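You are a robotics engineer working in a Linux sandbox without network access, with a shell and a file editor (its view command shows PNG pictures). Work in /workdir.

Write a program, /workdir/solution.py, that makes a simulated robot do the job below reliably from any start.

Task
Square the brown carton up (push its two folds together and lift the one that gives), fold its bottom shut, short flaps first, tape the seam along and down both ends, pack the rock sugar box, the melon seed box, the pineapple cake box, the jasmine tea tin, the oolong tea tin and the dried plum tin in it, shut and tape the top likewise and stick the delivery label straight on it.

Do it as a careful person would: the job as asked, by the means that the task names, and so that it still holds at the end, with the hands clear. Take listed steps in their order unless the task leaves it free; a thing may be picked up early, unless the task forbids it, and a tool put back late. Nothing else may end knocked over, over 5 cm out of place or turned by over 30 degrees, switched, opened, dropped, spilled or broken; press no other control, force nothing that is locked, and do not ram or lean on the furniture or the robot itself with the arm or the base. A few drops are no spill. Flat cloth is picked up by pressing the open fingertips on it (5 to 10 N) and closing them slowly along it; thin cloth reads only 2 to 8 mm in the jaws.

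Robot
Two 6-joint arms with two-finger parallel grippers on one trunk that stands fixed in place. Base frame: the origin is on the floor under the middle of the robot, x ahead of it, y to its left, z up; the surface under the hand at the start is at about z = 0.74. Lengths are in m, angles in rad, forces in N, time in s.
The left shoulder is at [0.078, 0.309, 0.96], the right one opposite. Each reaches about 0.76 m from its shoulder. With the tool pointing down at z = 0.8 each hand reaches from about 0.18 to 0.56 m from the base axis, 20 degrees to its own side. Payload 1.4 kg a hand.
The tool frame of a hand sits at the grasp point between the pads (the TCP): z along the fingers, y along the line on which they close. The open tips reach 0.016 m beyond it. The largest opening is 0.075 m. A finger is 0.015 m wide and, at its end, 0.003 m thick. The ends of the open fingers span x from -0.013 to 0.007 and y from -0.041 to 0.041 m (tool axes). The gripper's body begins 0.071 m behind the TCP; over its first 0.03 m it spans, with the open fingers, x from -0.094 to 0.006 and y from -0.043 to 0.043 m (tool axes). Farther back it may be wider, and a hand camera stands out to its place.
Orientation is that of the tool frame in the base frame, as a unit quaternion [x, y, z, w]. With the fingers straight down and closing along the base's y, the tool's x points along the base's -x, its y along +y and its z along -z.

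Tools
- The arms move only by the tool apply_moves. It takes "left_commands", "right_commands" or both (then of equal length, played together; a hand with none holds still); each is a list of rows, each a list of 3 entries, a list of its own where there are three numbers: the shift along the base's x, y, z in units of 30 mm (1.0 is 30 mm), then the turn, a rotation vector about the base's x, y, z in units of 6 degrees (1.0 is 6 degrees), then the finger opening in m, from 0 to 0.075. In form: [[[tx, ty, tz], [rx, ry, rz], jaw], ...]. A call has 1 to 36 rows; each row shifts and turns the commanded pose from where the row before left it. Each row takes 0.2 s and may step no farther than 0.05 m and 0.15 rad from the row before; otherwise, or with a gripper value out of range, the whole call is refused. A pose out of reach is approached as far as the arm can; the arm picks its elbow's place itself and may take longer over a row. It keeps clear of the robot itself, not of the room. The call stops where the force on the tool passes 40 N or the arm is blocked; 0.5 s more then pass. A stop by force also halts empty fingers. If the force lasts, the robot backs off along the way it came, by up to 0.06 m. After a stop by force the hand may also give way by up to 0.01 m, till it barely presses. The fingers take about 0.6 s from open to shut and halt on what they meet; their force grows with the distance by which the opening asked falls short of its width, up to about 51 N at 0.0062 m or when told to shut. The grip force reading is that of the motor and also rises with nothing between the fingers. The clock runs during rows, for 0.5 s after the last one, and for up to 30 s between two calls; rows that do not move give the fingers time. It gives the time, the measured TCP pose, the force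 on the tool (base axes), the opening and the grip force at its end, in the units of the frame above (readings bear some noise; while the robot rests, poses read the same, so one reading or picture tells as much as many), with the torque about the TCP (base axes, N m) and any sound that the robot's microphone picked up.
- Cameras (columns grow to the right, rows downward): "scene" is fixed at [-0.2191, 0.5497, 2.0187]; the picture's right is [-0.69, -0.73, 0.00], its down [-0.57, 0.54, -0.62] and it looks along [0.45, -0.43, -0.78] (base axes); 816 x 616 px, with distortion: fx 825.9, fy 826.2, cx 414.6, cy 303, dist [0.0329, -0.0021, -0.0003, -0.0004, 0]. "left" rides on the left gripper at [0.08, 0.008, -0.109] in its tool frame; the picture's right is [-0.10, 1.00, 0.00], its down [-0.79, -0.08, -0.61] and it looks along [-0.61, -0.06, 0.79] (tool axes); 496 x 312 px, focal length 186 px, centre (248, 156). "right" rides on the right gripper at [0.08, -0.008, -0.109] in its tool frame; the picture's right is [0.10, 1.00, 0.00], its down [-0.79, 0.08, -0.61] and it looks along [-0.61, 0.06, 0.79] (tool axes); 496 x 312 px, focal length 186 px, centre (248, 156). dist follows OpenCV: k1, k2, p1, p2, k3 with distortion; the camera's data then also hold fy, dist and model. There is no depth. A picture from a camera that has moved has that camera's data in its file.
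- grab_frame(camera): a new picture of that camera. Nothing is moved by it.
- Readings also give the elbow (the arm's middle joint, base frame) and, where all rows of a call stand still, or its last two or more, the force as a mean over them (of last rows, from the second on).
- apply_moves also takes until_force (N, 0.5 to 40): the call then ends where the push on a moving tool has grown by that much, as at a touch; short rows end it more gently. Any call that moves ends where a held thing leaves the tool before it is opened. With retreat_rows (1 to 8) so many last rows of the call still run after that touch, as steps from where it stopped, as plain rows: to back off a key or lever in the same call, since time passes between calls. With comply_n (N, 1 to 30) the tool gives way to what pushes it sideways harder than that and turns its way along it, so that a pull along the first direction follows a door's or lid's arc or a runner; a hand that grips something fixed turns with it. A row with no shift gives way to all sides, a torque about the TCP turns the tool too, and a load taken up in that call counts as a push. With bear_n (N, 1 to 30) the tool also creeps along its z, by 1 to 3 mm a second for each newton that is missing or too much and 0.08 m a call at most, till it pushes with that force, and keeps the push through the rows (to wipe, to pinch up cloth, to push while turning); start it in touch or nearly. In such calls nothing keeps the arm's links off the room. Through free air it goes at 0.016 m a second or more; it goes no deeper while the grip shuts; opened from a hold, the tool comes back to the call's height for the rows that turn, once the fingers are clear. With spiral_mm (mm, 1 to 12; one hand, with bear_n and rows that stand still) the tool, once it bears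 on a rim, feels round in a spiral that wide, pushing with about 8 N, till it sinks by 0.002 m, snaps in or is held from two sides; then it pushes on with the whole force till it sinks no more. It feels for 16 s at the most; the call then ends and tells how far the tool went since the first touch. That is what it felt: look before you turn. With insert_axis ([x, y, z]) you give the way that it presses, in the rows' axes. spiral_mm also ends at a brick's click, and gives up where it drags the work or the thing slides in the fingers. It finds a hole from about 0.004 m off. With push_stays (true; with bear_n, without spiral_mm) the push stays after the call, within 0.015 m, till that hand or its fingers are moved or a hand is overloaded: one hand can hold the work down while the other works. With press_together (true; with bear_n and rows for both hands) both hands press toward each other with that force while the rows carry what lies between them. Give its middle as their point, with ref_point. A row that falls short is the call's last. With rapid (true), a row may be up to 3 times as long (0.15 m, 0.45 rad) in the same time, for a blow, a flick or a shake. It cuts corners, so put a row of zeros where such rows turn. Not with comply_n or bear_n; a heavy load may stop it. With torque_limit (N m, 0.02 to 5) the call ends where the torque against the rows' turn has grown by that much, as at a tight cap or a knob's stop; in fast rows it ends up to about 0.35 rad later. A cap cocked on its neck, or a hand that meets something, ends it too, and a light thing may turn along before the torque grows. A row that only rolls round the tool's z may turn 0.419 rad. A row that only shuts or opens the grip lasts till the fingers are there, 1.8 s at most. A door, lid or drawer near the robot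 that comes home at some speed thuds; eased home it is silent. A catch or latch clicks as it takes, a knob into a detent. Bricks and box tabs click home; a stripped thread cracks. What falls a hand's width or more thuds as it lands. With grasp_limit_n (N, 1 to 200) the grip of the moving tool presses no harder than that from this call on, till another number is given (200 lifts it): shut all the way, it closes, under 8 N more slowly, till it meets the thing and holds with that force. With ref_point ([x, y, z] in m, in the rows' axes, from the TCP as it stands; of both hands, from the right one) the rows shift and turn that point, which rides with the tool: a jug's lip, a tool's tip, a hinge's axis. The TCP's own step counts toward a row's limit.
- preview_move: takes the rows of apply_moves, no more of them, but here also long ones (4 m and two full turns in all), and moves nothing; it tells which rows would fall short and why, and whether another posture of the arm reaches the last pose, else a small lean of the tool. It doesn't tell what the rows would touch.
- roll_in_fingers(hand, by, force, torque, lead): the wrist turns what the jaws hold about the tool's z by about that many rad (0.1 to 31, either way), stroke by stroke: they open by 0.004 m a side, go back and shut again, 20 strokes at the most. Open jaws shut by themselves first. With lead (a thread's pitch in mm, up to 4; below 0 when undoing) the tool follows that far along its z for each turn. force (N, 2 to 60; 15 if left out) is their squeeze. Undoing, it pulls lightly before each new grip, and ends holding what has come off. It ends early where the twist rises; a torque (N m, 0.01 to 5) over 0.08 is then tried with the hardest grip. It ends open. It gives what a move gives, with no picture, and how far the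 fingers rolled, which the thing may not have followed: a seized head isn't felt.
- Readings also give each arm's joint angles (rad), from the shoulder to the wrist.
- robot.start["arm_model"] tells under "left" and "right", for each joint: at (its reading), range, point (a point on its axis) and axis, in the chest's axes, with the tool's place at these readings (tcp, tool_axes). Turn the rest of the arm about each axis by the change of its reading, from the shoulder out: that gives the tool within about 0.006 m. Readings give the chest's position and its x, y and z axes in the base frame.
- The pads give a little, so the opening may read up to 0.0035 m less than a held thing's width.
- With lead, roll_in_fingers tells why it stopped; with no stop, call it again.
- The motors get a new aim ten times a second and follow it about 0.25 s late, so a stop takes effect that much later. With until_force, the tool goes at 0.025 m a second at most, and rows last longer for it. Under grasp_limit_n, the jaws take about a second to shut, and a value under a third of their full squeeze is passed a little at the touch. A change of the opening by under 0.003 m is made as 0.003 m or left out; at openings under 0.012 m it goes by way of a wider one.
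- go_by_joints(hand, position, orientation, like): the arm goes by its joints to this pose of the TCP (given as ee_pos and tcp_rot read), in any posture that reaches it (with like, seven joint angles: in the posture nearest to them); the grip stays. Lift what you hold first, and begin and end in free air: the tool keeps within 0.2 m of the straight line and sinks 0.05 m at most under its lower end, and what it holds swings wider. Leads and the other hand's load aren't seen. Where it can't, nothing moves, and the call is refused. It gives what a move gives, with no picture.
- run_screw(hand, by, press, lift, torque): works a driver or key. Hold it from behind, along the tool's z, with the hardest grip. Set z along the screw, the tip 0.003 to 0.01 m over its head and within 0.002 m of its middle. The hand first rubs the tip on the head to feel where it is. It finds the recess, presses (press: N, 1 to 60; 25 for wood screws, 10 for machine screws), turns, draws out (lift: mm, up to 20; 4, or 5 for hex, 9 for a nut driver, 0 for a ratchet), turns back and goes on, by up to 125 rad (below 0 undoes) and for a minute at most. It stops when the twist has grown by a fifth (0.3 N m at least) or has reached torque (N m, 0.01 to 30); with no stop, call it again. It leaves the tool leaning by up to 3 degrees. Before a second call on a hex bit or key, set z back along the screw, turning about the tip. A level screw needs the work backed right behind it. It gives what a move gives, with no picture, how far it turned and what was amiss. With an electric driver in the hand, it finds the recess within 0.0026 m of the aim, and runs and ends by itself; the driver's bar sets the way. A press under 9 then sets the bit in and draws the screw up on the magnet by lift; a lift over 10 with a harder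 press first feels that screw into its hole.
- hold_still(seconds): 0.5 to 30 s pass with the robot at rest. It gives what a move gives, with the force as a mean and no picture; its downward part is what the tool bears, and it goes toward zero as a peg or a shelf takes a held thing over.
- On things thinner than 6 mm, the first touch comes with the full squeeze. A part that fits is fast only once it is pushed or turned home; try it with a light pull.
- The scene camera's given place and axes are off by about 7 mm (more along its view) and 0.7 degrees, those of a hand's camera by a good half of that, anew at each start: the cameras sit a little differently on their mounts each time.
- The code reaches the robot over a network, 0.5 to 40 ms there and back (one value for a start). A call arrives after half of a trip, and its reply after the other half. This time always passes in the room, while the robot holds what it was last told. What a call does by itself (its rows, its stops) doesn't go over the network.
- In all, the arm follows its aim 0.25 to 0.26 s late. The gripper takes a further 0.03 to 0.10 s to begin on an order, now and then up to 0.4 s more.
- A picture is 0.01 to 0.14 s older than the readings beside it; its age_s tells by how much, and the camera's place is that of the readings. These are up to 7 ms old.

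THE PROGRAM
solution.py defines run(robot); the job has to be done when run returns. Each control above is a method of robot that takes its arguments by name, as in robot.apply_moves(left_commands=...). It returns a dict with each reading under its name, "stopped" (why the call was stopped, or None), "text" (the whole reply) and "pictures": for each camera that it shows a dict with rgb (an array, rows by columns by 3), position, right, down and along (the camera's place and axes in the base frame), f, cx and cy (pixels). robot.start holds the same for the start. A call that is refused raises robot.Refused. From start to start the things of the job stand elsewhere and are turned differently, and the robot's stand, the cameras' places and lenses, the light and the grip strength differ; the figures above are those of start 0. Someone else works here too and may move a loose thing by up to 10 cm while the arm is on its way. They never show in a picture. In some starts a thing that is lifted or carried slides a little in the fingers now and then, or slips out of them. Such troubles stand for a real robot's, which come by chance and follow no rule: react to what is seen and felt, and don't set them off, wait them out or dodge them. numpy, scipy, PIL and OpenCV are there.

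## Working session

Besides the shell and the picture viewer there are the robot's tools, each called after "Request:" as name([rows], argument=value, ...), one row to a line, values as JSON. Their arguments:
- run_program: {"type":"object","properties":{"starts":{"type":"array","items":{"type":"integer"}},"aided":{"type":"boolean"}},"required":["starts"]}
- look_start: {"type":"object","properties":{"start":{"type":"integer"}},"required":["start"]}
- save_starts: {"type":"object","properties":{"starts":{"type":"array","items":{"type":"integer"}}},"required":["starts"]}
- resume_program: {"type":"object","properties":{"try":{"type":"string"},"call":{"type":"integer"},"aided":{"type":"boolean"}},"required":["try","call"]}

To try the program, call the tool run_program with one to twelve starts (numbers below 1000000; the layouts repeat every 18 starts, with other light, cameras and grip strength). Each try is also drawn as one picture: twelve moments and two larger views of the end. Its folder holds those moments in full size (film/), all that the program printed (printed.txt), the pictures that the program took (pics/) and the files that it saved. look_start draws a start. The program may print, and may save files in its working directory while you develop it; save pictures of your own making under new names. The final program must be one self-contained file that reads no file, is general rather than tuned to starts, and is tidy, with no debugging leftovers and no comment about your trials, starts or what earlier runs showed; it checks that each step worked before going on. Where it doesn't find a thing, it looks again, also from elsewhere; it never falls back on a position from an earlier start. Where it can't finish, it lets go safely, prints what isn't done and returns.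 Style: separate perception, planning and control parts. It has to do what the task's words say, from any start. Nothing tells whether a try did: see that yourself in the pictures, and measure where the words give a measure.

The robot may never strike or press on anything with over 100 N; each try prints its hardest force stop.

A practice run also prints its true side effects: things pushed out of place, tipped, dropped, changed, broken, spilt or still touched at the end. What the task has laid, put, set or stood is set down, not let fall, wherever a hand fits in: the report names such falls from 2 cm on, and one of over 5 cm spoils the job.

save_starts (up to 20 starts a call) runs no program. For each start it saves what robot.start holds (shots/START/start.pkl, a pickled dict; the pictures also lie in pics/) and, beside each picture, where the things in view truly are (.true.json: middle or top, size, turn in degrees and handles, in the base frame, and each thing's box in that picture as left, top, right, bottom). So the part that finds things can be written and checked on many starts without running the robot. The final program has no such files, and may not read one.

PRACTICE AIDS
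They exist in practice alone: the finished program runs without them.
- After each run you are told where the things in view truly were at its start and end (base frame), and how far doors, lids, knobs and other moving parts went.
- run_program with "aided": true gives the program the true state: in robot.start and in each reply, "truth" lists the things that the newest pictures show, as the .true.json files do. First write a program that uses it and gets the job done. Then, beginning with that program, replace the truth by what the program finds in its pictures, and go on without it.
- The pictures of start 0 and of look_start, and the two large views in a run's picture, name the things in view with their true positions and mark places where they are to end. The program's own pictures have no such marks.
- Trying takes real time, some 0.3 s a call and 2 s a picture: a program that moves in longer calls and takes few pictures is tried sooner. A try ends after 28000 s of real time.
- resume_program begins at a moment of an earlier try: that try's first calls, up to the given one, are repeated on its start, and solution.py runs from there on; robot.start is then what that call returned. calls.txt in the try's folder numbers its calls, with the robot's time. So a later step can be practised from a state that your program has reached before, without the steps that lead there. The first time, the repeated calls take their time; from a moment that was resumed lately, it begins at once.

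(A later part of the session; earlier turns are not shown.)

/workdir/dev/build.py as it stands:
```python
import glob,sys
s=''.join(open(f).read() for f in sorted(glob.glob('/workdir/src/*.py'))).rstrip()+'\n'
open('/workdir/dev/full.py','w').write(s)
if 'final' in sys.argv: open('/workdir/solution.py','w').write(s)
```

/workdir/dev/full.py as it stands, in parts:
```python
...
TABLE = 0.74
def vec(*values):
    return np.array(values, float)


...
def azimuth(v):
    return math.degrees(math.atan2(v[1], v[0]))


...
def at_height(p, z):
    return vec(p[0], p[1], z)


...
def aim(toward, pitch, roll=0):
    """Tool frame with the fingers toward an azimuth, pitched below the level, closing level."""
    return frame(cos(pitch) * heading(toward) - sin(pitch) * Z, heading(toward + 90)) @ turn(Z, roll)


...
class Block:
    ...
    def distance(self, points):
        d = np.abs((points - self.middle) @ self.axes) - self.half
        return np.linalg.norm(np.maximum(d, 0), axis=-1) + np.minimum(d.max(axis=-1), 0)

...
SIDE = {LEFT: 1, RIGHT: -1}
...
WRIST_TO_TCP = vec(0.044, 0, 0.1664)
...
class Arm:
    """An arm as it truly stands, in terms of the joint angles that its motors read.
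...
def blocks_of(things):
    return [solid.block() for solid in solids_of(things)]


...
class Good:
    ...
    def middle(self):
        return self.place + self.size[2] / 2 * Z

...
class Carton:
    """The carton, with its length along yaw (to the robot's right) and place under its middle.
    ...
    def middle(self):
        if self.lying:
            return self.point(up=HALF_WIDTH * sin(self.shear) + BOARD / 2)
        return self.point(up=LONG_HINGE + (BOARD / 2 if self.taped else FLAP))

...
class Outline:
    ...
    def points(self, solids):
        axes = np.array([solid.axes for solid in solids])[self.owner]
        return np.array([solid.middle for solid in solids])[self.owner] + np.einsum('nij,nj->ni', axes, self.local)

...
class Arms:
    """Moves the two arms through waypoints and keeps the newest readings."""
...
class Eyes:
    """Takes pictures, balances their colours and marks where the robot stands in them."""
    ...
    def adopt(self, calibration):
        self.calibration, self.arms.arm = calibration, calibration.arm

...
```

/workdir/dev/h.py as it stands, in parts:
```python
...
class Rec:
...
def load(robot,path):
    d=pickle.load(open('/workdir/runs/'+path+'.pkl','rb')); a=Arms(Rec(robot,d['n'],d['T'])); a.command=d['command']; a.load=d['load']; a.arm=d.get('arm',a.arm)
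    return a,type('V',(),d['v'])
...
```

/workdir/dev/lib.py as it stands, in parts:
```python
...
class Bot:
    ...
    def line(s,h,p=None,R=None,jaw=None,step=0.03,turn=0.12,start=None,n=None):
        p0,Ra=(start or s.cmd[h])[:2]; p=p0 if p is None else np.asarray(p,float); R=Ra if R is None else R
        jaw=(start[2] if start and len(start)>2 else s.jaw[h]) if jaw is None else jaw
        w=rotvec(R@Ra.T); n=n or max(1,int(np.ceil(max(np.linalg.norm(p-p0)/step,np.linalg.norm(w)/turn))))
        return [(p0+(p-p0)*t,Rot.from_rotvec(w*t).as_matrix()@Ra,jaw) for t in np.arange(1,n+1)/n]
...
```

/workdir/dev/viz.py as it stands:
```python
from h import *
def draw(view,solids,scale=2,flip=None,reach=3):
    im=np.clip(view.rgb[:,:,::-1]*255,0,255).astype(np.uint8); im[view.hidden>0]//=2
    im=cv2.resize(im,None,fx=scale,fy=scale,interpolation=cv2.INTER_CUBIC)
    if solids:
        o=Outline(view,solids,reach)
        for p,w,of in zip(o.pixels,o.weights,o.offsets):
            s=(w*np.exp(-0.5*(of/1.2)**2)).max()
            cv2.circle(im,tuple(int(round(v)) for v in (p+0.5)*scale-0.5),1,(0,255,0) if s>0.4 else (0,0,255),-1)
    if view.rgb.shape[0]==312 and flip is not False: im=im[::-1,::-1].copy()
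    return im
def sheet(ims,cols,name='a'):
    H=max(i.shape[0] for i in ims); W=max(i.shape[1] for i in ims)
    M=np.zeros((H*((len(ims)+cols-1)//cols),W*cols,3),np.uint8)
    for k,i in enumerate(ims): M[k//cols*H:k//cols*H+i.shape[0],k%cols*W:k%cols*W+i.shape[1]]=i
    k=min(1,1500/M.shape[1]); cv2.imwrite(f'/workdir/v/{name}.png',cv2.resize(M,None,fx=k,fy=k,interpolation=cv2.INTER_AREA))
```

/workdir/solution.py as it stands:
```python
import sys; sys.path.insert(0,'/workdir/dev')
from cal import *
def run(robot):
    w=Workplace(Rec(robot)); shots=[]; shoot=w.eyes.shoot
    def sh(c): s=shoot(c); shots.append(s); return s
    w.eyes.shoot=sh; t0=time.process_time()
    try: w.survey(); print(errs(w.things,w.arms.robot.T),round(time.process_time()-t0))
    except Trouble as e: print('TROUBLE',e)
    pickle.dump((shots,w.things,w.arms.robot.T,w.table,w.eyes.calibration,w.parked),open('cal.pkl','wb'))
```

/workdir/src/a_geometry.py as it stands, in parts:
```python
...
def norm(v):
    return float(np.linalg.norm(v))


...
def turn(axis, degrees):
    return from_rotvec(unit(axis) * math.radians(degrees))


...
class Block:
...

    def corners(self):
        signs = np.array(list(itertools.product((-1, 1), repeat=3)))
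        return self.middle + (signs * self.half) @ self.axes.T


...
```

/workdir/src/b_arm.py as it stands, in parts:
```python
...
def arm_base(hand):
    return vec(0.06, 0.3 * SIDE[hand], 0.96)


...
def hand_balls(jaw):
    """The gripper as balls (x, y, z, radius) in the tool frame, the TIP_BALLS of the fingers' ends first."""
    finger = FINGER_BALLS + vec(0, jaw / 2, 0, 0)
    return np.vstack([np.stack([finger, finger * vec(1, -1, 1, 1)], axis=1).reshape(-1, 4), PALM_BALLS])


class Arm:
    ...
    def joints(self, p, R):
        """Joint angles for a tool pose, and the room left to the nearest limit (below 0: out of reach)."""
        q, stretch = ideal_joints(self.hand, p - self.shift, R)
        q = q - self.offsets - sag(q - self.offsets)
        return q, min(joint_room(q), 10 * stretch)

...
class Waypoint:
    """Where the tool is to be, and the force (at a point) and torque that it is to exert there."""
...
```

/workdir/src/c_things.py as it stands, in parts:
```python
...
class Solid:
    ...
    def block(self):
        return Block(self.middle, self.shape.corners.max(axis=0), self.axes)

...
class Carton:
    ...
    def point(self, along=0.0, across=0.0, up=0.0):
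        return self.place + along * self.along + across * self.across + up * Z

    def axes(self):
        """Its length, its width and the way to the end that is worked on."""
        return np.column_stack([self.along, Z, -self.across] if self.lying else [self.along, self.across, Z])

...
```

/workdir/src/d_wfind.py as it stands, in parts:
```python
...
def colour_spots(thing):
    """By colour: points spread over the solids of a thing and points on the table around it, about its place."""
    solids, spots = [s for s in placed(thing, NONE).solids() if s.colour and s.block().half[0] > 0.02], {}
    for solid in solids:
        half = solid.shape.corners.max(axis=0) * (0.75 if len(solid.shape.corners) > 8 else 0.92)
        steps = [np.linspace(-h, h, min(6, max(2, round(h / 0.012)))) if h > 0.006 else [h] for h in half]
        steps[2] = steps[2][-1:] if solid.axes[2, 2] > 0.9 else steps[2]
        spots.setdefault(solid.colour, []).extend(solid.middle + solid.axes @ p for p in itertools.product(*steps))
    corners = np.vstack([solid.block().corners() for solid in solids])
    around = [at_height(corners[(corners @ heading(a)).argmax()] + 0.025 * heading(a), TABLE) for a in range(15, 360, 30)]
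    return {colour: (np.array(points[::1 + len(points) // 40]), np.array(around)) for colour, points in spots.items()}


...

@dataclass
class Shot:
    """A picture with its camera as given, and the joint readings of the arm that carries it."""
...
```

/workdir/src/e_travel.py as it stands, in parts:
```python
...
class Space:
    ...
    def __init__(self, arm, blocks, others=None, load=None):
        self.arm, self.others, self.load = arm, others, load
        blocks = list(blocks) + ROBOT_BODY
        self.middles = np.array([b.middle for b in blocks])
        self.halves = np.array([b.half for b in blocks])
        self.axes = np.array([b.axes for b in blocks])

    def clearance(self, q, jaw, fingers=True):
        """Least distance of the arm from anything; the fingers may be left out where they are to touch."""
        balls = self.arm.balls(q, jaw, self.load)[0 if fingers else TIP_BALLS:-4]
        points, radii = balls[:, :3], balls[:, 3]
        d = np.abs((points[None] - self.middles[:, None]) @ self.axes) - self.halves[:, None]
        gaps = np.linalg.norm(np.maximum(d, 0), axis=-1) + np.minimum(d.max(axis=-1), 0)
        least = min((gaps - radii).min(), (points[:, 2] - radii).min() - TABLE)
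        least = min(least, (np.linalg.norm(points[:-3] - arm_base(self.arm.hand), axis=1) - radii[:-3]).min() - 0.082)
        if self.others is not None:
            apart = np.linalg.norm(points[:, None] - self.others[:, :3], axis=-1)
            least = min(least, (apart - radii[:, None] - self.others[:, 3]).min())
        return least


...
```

View /workdir/v/a.png

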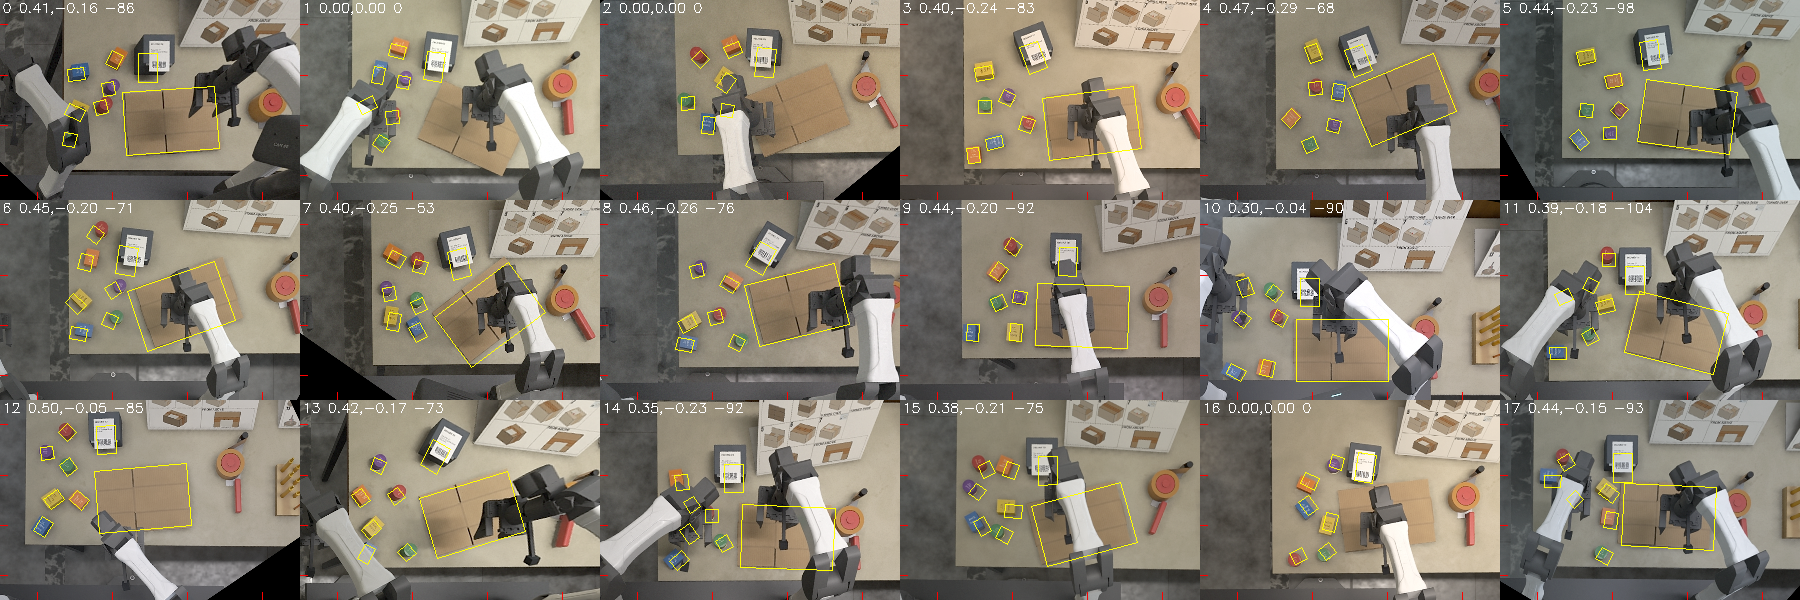

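```bash
cd /workdir
cat > dev/t9.py <<'E'
from h import *
c=Carton(vec(0,0,TABLE),0,taped=True); B=blocks_of([c])
B=[b for b in B if b.middle[2]>TABLE+0.02]
def clr(p,R,jaw):
    b=hand_balls(jaw); w=-WRIST_TO_TCP
    b=np.vstack([b,[*w,0.04]]); P=p+b[:,:3]@R.T
    return min(min((k.distance(P)-b[:,3]).min() for k in B),(P[:,2]-b[:,3]).min()-0.748)
for z in (0.037,0.075):
    for pitch in (30,35,40,45,50,55,60,65,70,80,90,100,110):
        S=np.arange(-0.06,0.11,0.002); C=np.array([clr(vec(s,0,TABLE+z),aim(0,pitch),0.056) for s in S])
        ok=S[C>0]; print(z,pitch,(ok.min().round(3),ok.max().round(3)) if len(ok) else None,'best',S[C.argmax()].round(3),C.max().round(4))
E
cd dev; python3 t9.py | sed 's/np.float64//g'
```

```text
0.037 30 None best 0.048 -0.0058
0.037 35 ((0.046), (0.094)) best 0.052 0.006
0.037 40 ((0.046), (0.088)) best 0.064 0.0178
0.037 45 ((0.044), (0.08)) best 0.062 0.0181
0.037 50 ((0.042), (0.07)) best 0.056 0.0144
0.037 55 ((0.04), (0.062)) best 0.05 0.0117
0.037 60 ((0.036), (0.054)) best 0.044 0.01
0.037 65 ((0.03), (0.046)) best 0.038 0.0089
0.037 70 ((0.024), (0.038)) best 0.03 0.0073
0.037 80 ((0.008), (0.024)) best 0.016 0.008
0.037 90 ((-0.008), (0.012)) best 0.002 0.0117
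0.037 100 ((-0.028), (-0.002)) best -0.016 0.0127
0.037 110 ((-0.05), (-0.03)) best -0.04 0.0116
0.075 30 ((0.048), (0.092)) best 0.072 0.0216
0.075 35 ((0.046), (0.094)) best 0.068 0.0216
0.075 40 ((0.046), (0.088)) best 0.068 0.0214
0.075 45 ((-0.024), (0.08)) best 0.062 0.0181
0.075 50 ((-0.038), (0.07)) best 0.056 0.0144
0.075 55 ((-0.048), (0.062)) best 0.05 0.0117
0.075 60 ((-0.056), (0.054)) best 0.044 0.01
0.075 65 ((-0.06), (0.046)) best 0.038 0.0089
0.075 70 ((-0.06), (0.038)) best -0.06 0.0109
0.075 80 ((-0.06), (0.024)) best -0.06 0.0081
0.075 90 ((-0.06), (0.012)) best 0.002 0.0117
0.075 100 ((-0.06), (-0.002)) best -0.018 0.0176
0.075 110 ((-0.06), (-0.012)) best -0.042 0.0216
```

```bash
cd /workdir
python3 - <<'E'
p='src/a_geometry.py'; s=open(p).read()
a=s.index('@dataclass\nclass Block'); b=s.index('    def corners')
s=s[:a]+'''def box_distance(local, half, is_round):
    """Distance of points from a box or an upright cylinder about the origin; below 0 inside."""
    d = np.abs(local)
    d[..., 0] = np.where(is_round, np.hypot(d[..., 0], d[..., 1]), d[..., 0])
    d[..., 1] *= np.logical_not(is_round)
    d -= half
    return np.linalg.norm(np.maximum(d, 0), axis=-1) + np.minimum(d.max(axis=-1), 0)


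@dataclass
class Block:
    """An oriented box or cylinder: middle, half sizes and axes."""
    middle: np.ndarray
    half: np.ndarray
    axes: np.ndarray
    is_round: bool = False

    def distance(self, points):
        return box_distance((points - self.middle) @ self.axes, self.half, self.is_round)

'''+s[b:]
open(p,'w').write(s)
p='src/c_things.py'; s=open(p).read()
s=s.replace("return Block(self.middle, self.shape.corners.max(axis=0), self.axes)","return Block(self.middle, self.shape.corners.max(axis=0), self.axes, len(self.shape.corners) > 8)")
open(p,'w').write(s)
p='src/d_wfind.py'; s=open(p).read()
s=s.replace("(0.75 if len(solid.shape.corners) > 8 else 0.92)","(0.75 if solid.block().is_round else 0.92)")
open(p,'w').write(s)
p='src/e_travel.py'; s=open(p).read()
s=s.replace('''        self.axes = np.array([b.axes for b in blocks])
''','''        self.axes = np.array([b.axes for b in blocks])
        self.rounds = np.array([[b.is_round] for b in blocks])
''').replace('''        d = np.abs((points[None] - self.middles[:, None]) @ self.axes) - self.halves[:, None]
        gaps = np.linalg.norm(np.maximum(d, 0), axis=-1) + np.minimum(d.max(axis=-1), 0)
''','''        gaps = box_distance((points[None] - self.middles[:, None]) @ self.axes, self.halves[:, None], self.rounds)
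''')
open(p,'w').write(s)
E
python3 dev/build.py
cat >> dev/h.py <<'E'
def wsave(w,name,**v):
    a=w.arms; d={k:x for k,x in w.__dict__.items() if k not in('arms','eyes')}
    pickle.dump(dict(n=a.robot.n,T=a.robot.T,command=a.command,load=a.load,cal=w.eyes.calibration,gains=w.eyes.gains,d=d,v=v),open(name+'.pkl','wb')); print('CHECKPOINT',name,'call',a.robot.n)
def wload(robot,path,cls=None):
    d=pickle.load(open('/workdir/runs/'+path+'.pkl','rb')); cls=cls or getattr(full,'Job',Workplace); w=cls.__new__(cls)
    w.arms=Arms(Rec(robot,d['n'],d['T'])); w.eyes=Eyes(w.arms); w.eyes.adopt(d['cal']); w.eyes.gains=d['gains']; w.arms.command=d['command']; w.arms.load=d['load']; w.__dict__.update(d['d']); w.v=type('V',(),d['v'])
    return w
E
cat > dev/t9.py <<'E'
from h import *
def slot(c,s,side,pitch,z,flip=0):
    R=aim(c.yaw+flip,pitch); k=side*np.sign(R[:,1]@c.across)
    return Waypoint(c.point(s,0.031*side,z),R@turn(X,-15*k),0.056)
for h in SIDE:
  arm=Arm(h)
  for P in ((0.36,-0.12),(0.42,-0.15),(0.42,-0.25),(0.48,-0.12),(0.48,-0.25),(0.52,-0.3)):
    row=''
    for yaw in (-30,-45,-60,-75,-90):
        c=Carton(vec(*P,TABLE),yaw,taped=True)
        def room(s,p,fl=0): return min(arm.joints(w.p,w.R)[1] for side in (1,-1) for w in [slot(c,s,side,p,0.037,fl),Waypoint(c.point(s,0,0.215),aim(yaw+fl,p))])
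        row+=f' | {room(0.07,45):5.2f} {room(0.002,89):5.2f} {room(0.0,89,180):5.2f}'
    print(h,P,row)
c=Carton(vec(0,0,TABLE),0,taped=True); B=[b for b in blocks_of([c]) if b.middle[2]>TABLE+0.02]
for s,p in ((0.07,45),(0.002,89)):
    w=slot(c,s,1,p,0.037); b=np.vstack([hand_balls(0.056),[*-WRIST_TO_TCP,0.04]]); P=w.p+b[:,:3]@w.R.T
    d=np.min([k.distance(P)-b[:,3] for k in B],axis=0); print(w.R[:,2],d.min(),b[d.argmin()])
E
cd dev; python3 t9.py
```

```text
left (0.36, -0.12)  |  0.47 -0.63 -0.62 |  0.51 -0.65 -0.92 |  0.51 -0.66 -1.00 |  0.48 -0.64 -0.71 |  0.41 -0.59 -0.42
left (0.42, -0.15)  | -0.08 -1.19 -0.69 | -0.04 -1.21 -0.98 | -0.04 -1.21 -0.94 | -0.08 -1.18 -0.65 | -0.16 -1.14 -0.55
left (0.42, -0.25)  | -0.86 -1.94 -1.25 | -0.81 -1.97 -1.22 | -0.80 -1.98 -1.21 | -0.83 -1.96 -1.23 | -0.89 -1.92 -1.27
left (0.48, -0.12)  | -0.22 -1.37 -0.81 | -0.20 -1.38 -1.08 | -0.22 -1.37 -0.82 | -0.27 -1.33 -0.67 | -0.37 -1.27 -0.73
left (0.48, -0.25)  | -1.17 -2.28 -1.57 | -1.13 -2.30 -1.54 | -1.13 -2.30 -1.54 | -1.17 -2.28 -1.56 | -1.24 -2.23 -1.61
left (0.52, -0.3)  | -1.78 -2.89 -2.17 | -1.75 -2.91 -2.14 | -1.75 -2.91 -2.14 | -1.78 -2.89 -2.17 | -1.85 -2.84 -2.22
right (0.36, -0.12)  |  0.59  0.28  0.09 |  0.51  0.29  0.30 |  0.17  0.29  0.29 | -0.11  0.30  0.29 | -0.35  0.06  0.28
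right (0.42, -0.15)  |  0.61  0.19 -0.07 |  0.58  0.21  0.20 |  0.36  0.22  0.24 |  0.04  0.24  0.23 | -0.22  0.20  0.21
right (0.42, -0.25)  |  0.70  0.24 -0.36 |  0.61  0.25 -0.06 |  0.58  0.26  0.21 |  0.35  0.27  0.28 |  0.04  0.28  0.27
right (0.48, -0.12)  |  0.61 -0.15 -0.08 |  0.57 -0.05  0.09 |  0.24  0.01  0.05 | -0.12  0.06  0.01 | -0.48  0.10 -0.05
right (0.48, -0.25)  |  0.72  0.05 -0.39 |  0.62  0.08 -0.10 |  0.58  0.11  0.17 |  0.37  0.14  0.17 |  0.04  0.17  0.15
right (0.52, -0.3)  |  0.78 -0.23 -0.52 |  0.66 -0.24 -0.23 |  0.59 -0.14  0.04 |  0.42 -0.05  0.06 |  0.06  0.02  0.02
[ 0.683  0.259 -0.683] 0.0017203911993609287 [-0.083 -0.04  -0.06   0.013]
[ 0.017  0.259 -0.966] 0.006611793967489326 [-0.03   0.036 -0.038  0.012]
```

```bash
cd /workdir; cat > dev/layouts.py <<'E'
from cal import *
import json,glob
def truth(s):
    T={}
    for f in glob.glob(f'/workdir/shots/{s}/pics/*.true.json'):
        for t in json.load(open(f))['things']: T[t['name']]=t
    return T
if __name__=='__main__':
  for s in range(18):
    T=truth(s); row=''
    for g in GOODS:
        if g.name not in T: row+='     -      '; continue
        p=at_height(T[g.name]['centre'],TABLE+0.025); out=[]
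        for h in SIDE:
            az=azimuth(p-arm_base(h)); ok=[k for k in range(20,111,2) if Arm(h).joints(p,aim(az,k))[1]>0.05]; out.append(max(ok+[0]))
        row+=f' {g.name[:3]} {out[0]:3d},{out[1]:3d}'
    print(s,row)
E
cd dev; python3 layouts.py
```

```text
0  roc  72, 36 mel 106, 64 pin  44, 46 jas 110, 76 ool  90, 78 dri  72, 68
1  roc  72, 38 mel 102, 54 pin  42, 24 jas 110, 86 ool 104, 80 dri  70, 60
2  roc 100, 96 mel  58, 72 pin   0, 44 jas  94, 66 ool  50, 38 dri  78, 96
3  roc 110, 96 mel  68, 40 pin 110, 84 jas  98, 68 ool  88,106 dri  80, 74
4  roc  58, 84 mel  38, 38 pin 106, 80 jas 110,108 ool  68, 72 dri  84,110
5  roc 110, 84 mel  52, 24 pin  62, 64 jas 100, 70 ool  82, 90 dri 106,102
6  roc 110, 78 mel  98, 58 pin  58, 30 jas  96, 94 ool  20,  0 dri  72, 72
7  roc 100,106 mel 106, 84 pin  52, 34 jas  80, 86 ool  48, 56 dri  84, 62
8  roc 110, 90 mel 110, 80 pin  58, 74 jas  92,110 ool  90, 94 dri  62, 46
9  roc 110, 74 mel 102,106 pin  62, 48 jas  88, 74 ool  30, 30 dri  72, 80
10  roc 110, 56 mel  88,  0 pin 110, 84 jas  90, 50 ool 110, 72 dri 110, 40
11  roc 110, 72 mel  88, 80 pin  96, 46 jas 110, 90 ool  46, 44 dri  76, 56
12  roc 110, 46 mel 100, 38 pin  94, 60 jas  66,  0 ool  28,  0 dri  56,  0
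13  roc 110, 78 mel 110, 72 pin  96, 44 jas 110,110 ool  84, 66 dri  64, 28
14  roc 110, 92 mel 110, 88 pin  78, 48 jas 102,110 ool  92, 92 dri  92, 70
15  roc 110, 78 mel  88, 88 pin  56, 54 jas 110,100 ool  64, 38 dri  88, 52
16  roc  86, 82 mel  84,106 pin  66, 62 jas 104,110 ool 110,106 dri  32, 58
17  roc  82,  0 mel  76, 72 pin  96, 94 jas 110,110 ool  62,  0 dri  94, 56
```

```bash
cd /workdir
for r in 016 020 027 031; do echo "#### $r"; cat runs/${r}_start0/solution.py; done; grep -n "^def \|^class \|    def " dev/lib.py | tr '\n' ' '
```

```text
#### 016
import sys; sys.path.insert(0,'/workdir/dev')
from lib import *
def run(robot):
    b=Bot(Counted(robot))
    c=b.truth['brown carton']; yaw=c['yaw']
    e=V(np.cos(rad(yaw)),np.sin(rad(yaw)),0); A=V(*c['centre'])-0.11*e; A[2]=TABLE; B=A+0.22*e; C=A+0.37*e
    RL=lean(e,32,10); J=0; RR=lean(-e,0,20)
    b.play(left=b.jline('left',A-0.012*e+0.15*Z,lean(e,35,25),J),right=b.jline('right',C+0.03*e+0.15*Z,lean(-e,0,15),J))
    b.play(left=b.line('left',A-0.022*e+0.07*Z,RL),right=b.line('right',C+0.025*e+0.05*Z,RR))
    b.play(left=dense(b,'left',[tip('left',A-0.012*e,RL,-3*Z,J)],step=0.01),right=dense(b,'right',[tip('right',C+0.02*e,RR,-2*Z,J)],step=0.01)); tl=tipof(b,'left'); tr=tipof(b,'right'); print(tl-A,tr-C)
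    b.play(right=dense(b,'right',[tip('right',C+0.02*e+(tr[2]-TABLE+0.004)*Z,RR,0*Z,J)],n=2))
    b.play(right=dense(b,'right',[tip('right',C+(tr[2]-TABLE+0.004)*Z,RR,-3*e,J)],n=3))
    c=b.truth['brown carton']; yaw=c['yaw']
    e=V(np.cos(rad(yaw)),np.sin(rad(yaw)),0); A=V(*c['centre'])-0.11*e; A[2]=TABLE; B=A+0.22*e
    off=tipof(b,'right')-(B+0.15*e); print('off',off)
    for th,Fr in ((0,15),(2,27),(6,28),(10,27),(15,25),(20,22),(30,15),(40,12),(50,10),(60,10),(70,10),(80,10),(90,10),(100,8),(110,6),(120,5),(130,4),(140,3)):
        r=np.cos(rad(th))*e+np.sin(rad(th))*Z; tg=np.cos(rad(th))*Z-np.sin(rad(th))*e
        C=B+0.15*r; F=-Fr*r+min(2.7,th*0.2)*tg
        R=lean(e,np.interp(th,[20,90],[0,25]),np.interp(th,[0,90],[20,25]))
        t=C+R@RR.T@(off-0.012*Z)
        Fl=max(0,-F@e)
        if th==0: t=C+off
        elif th<10: t=C+off-0.012*Z*th/10
        if th<=90: L=dense(b,'left',[tip('left',tl,RL,-(3+Fl/3)*Z+Fl*e*0.7,J)],n=5)
        elif th==100: L=b.line('left',tl-0.12*e+0.16*Z,lean(e,45,20),n=5)
        else: L=None
        if th==100: b.play(left=L); L=None
        ok=b.play(left=L,right=dense(b,'right',[tip('right',t,R,F,J)],n=5))
        c=b.truth['brown carton']
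        print(th,b.force('left'),b.force('right'),((tipof(b,'right')-t)*1000).round(),c['centre'],c['yaw'],c['tilt'],b.truth['brown carton left wall']['now'])
        if th in (20,90,140): b.grab('scene'); b.grab('right')
        if th in (120,): b.v=(A,e); b.go('left',n=1); checkpoint(b,'a')
        if not ok: break
    p,R=b.pose('right')
    b.go('right',p,R,n=4)
    b.go('right',p+0.05*Z+0.04*e,n=6);cart(b)
    b.go('right',p+0.11*Z+0.15*e,lean(e,0,40),n=8);cart(b)
    b.grab('scene'); b.go('left',n=5); cart(b); checkpoint(b,'b')
#### 020
import sys; sys.path.insert(0,'/workdir/dev')
from lib import *
def run(robot):
    b=restore(robot,'018_start0/b')
    c=b.truth['brown carton']; yaw=c['yaw']
    e=V(np.cos(rad(yaw)),np.sin(rad(yaw)),0); f=np.cross(Z,e); M=V(*c['centre']); M[2]=TABLE+0.078
    G=V(*b.truth['brown carton back wall']['centre'])-0.107*f-0.02*e
    g=45; z=np.cos(rad(g))*f+np.sin(rad(g))*e; R0=frame(z,Z); R=rot(-e,rad(22))@R0
    b.play(right=b.jline('right',V(0.35,-0.42,1.0),aim(0,70)),left=b.line('left',b.cmd['left'][0]+V(0,0.06,0.03)))
    P0=G-0.05*R[:,2]-0.012*Z
    b.play(left=b.jline('left',P0-0.06*e+0.04*Z-0.01*f,R,0.06)); b.go('left',P0); b.show('left'); b.grab('left')
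    b.go('left',G); b.go('left',jaw=0,n=4); b.show('left'); cart(b); b.grab('left')
    off=G-M
    for k in np.linspace(0,1,5)[1:]:
        Q=rot(-e,rad(90*k)); c=M-0.02*f*k; c[2]=TABLE+0.078*np.cos(k*np.pi/2)+0.127*np.sin(k*np.pi/2)+0.012
        b.go('left',c+Q@off,Q@R0,step=0.02); b.show('left'); cart(b)
    b.grab('scene')
    b.go('left',b.cmd['left'][0]-0.02*Z,n=4); b.show('left'); cart(b)
    b.go('left',jaw=0.04,n=4); cart(b)
    p,R=b.cmd['left']; b.go('left',p+0.05*Z-0.07*e); b.grab('scene'); b.go('left',n=1); cart(b)
    checkpoint(b,'b')
#### 027
import sys; sys.path.insert(0,'/workdir/dev')
from lib import *
def run(robot):
    b=restore(robot,'026_start0/b'); T=b.truth
    b.play(**{h:b.line(h,*b.pose(h),n=5) for h in SIDE})
    c=T['brown carton']; e=hd(c['yaw']); f=np.cross(Z,e); M=V(*c['centre'])
    b.play(left=b.line('left',b.cmd['left'][0]+0.03*f+0.05*Z-0.05*e,n=4),right=b.line('right',jaw=0.04,n=4))
    b.go('right',b.cmd['right'][0]+0.06*Z+0.05*e)
    h='right'; B=M+0.11*e; B[2]=0.913; n=-e
    def key(be,Ft,a,d,r0=0.06):
        r=np.cos(rad(be))*Z+np.sin(rad(be))*n; tg=np.cos(rad(be))*n-np.sin(rad(be))*Z
        return tip(h,B+d*f+r0*r-0.005*tg,lean(n,a,np.interp(be,[40,90],[20,5])),Ft*tg)
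    k=key(30,0,0,0.05); b.play(right=b.jline(h,k[0]+0.05*Z,k[1],0)); b.play(**{h:dense(b,h,[k])})
    for top,hold in ((125,10),(125,30),(135,6)):
        b.play(**{h:dense(b,h,[key(90,1,0,0.05),key(top,3 if top<135 else 6,0,0.05)],n=4)}); b.go(h,n=2); s=state(b,'RBF')
        b.robot.hold_still(seconds=hold)
        b.play(**{h:dense(b,h,[key(100,0,0,0.05),key(40,0,0,0.05)],n=2)}); b.go(h,n=3); print(hold,s,state(b,'RBF')[-8:])
    b.go(h,b.cmd[h][0]+0.08*Z-0.03*n,lean(n,10,45))
    b.go('left',n=1); checkpoint(b,'a')
    c=T['brown carton']; e=hd(c['yaw']); f=np.cross(Z,e); M=V(*c['centre']); M[2]=0.917
    def key2(h,be,Ft,r0=0.056):
        B,n=(M+0.152*f,-f) if h=='left' else (M,f)
        r=np.cos(rad(be))*Z+np.sin(rad(be))*n; tg=np.cos(rad(be))*n-np.sin(rad(be))*Z
        R=aim(azim(e)-15,np.interp(be,[0,90],[35,45])) if h=='left' else aim(azim(f)+40,45)
        return tip(h,B+r0*r-tg*0.006,R,Ft*tg)
    K={h:key2(h,-30,0) for h in SIDE}
    b.play(**{h:b.jline(h,k[0]+0.07*Z,k[1]) for h,k in K.items()}); b.play(**{h:dense(b,h,[k]) for h,k in K.items()})
    for be,Ft in ((0,1),(8,4),(18,8),(30,8),(45,6),(60,5),(75,5),(90,5),(92,8)):
        b.play(**{h:dense(b,h,[key2(h,be,Ft)],n=4) for h in SIDE}); b.go(h,n=2)
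        print(be,b.force('left'),b.force('right'),state(b))
    b.grab('scene'); b.grab('left'); b.go('left',n=1); b.v=(M,e,f); checkpoint(b,'b')
#### 031
import sys; sys.path.insert(0,'/workdir/dev')
from lib import *
def run(robot):
    b=restore(robot,'030_start0/a'); h='left'
    M,e,f=cframe(b)
    H=M; ax=-e
    R=aim(azim(e),18); G=H-0.085*e+0.052*Z
    b.play(left=b.jline(h,G-0.06*e+0.05*Z,R,0.04)); b.go(h,G-0.05*e+0.02*Z); b.go(h,G); b.go(h,jaw=0,n=4)
    Q=rot(Z,rad(-65-azim(e))); C=M+0.076*f; C2=V(0.44,-0.13,0.917)
    G=C2+Q@(G-C); H=C2+Q@(H-C); R=Q@R; ax=Q@ax
    b.go(h,G+0.002*Z,R,step=0.01); b.go(h,G,n=2); print(state(b))
    for be,tau in ((0,0),(10,0.3),(20,0.45),(35,0.4),(50,0.3),(65,0.28),(75,0.25)):
        Q=rot(ax,rad(be))
        b.play(left=dense(b,h,[(*press(h,H+Q@(G-H),Q@R,-6*Z,H,tau*ax),0)],n=4))
    print(be,b.force(h),b.r['left_ft_torque'],b.r['left_width'],state(b))
    b.robot.hold_still(seconds=4)
    Q=rot(ax,rad(45)); b.go(h,H+Q@(G-H),Q@R,n=6); b.go(h,jaw=0.025,n=3)
    b.go(h,b.cmd[h][0]-0.06*e+0.01*Z,step=0.015); print(state(b))
    b.go(h,b.cmd[h][0]+0.07*Z); b.go(h,n=1); checkpoint(b,'a')
    M,e,f=cframe(b); S=M+0.076*f-0.02*e; R=aim(azim(e),42)
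    b.play(left=b.jline(h,*tip(h,S+0.08*Z,R,jaw=0.075)))
    for z,F,j in ((0.045,0,.075),(0.035,3,.065),(0.02,8,.05),(0,12,.04),(0,14,.04)):
        b.play(left=dense(b,h,[tip(h,S+z*Z,R,-F*Z,jaw=j)],n=4)); print(b.force(h),state(b))
    b.grab('scene'); b.grab('left'); b.go(h,n=1); checkpoint(b,'b')
7:def V(*a): return np.array(a,float) 8:def unit(v): v=np.asarray(v,float); return v/np.linalg.norm(v) 9:def rot(axis,ang): return Rot.from_rotvec(unit(axis)*ang).as_matrix() 10:def rotvec(R): return Rot.from_matrix(R).as_rotvec() 11:def frame(z,y): 13:def aim(az,pitch,roll=0): 21:def fk(hand,q,links=False): 31:def ik(hand,p,R): 48:def q6(r,h): return np.delete(np.array(r[h+'_joint angles']),2) 50:class Bot: 51:    def __init__(s,robot,cmd=None): 55:    def note(s,r): 57:    def pose(s,h): return np.array(s.r[h+'_ee_pos']),Rot.from_quat(s.r[h+'_tcp_rot']).as_matrix() 58:    def force(s,h): return np.array(s.r.get(h+'_mean force',s.r[h+'_ft_force'])) 59:    def call(s,**k): 64:    def rows(s,h,path): 69:    def play(s,left=None,right=None,**k): 83:    def line(s,h,p=None,R=None,jaw=None,step=0.03,turn=0.12,start=None,n=None): 88:    def jline(s,h,p,R,jaw=None,start=None,step=0.04,turn=0.13): 96:    def go(s,h,p=None,R=None,jaw=None,step=0.03,turn=0.12,n=None,**k): return s.play(**{h:s.line(h,p,R,jaw,step,turn,n=n)},**k) 97:    def jgo(s,h,p,R,jaw=None): return s.play(**{h:s.jline(h,p,R,jaw)}) 98:    def grab(s,c): 100:    def show(s,h,tag=''): 104:def view_pose(target,az,pitch,dist,off=20,roll=0): 108:def save(name,pic,flip=False): 111:def project(pic,P): 117:def rays(pic,uv): 121:def on_plane(pic,uv,z): 123:def loadpic(f): 128:def ortho(pic,o,ex,ey,w,h,res): 134:class Counted: 135:    def __init__(s,robot,n=0): s._r=robot; s.n=n; s.start=robot.start 136:    def __getattr__(s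,k): 139:        def g(**a): 142:def checkpoint(b,name): 145:def restore(robot,path): 147:def settle(b,h,p,R,n=3,tol=0.003): 153:def jac(h,q): 158:def press(h,p,R,F=V(0,0,0),at=None,T=V(0,0,0)): 165:def tip(h,t,R,F=V(0,0,0),jaw=0): return (*press(h,t-R@TIP,R,F,t),jaw) 166:def dense(b,h,keys,step=0.02,turn=0.1,n=None): 170:def cart(b): 176:def lean(d,a,out=0,y=None): 182:def tipof(b,h): p,R=b.pose(h); return p+R@TIP 183:def azim(v): return np.degrees(np.arctan2(v[1],v[0])) 184:def hd(a): return V(np.cos(rad(a)),np.sin(rad(a)),0) 185:def state(b,names='FBF BBF LBF RBF LW'): 192:def cframe(b): 194:def gun_R(t,phi): 196:def marg(h,p,R): 199:def gun_key(b,r,t,phi,F=V(0,0,0)): 202:def roller(b): 204:def stepper(b): 206:    def st(x,z,phi,Ft,Fz,pic=0,n=4,y=0): 
```

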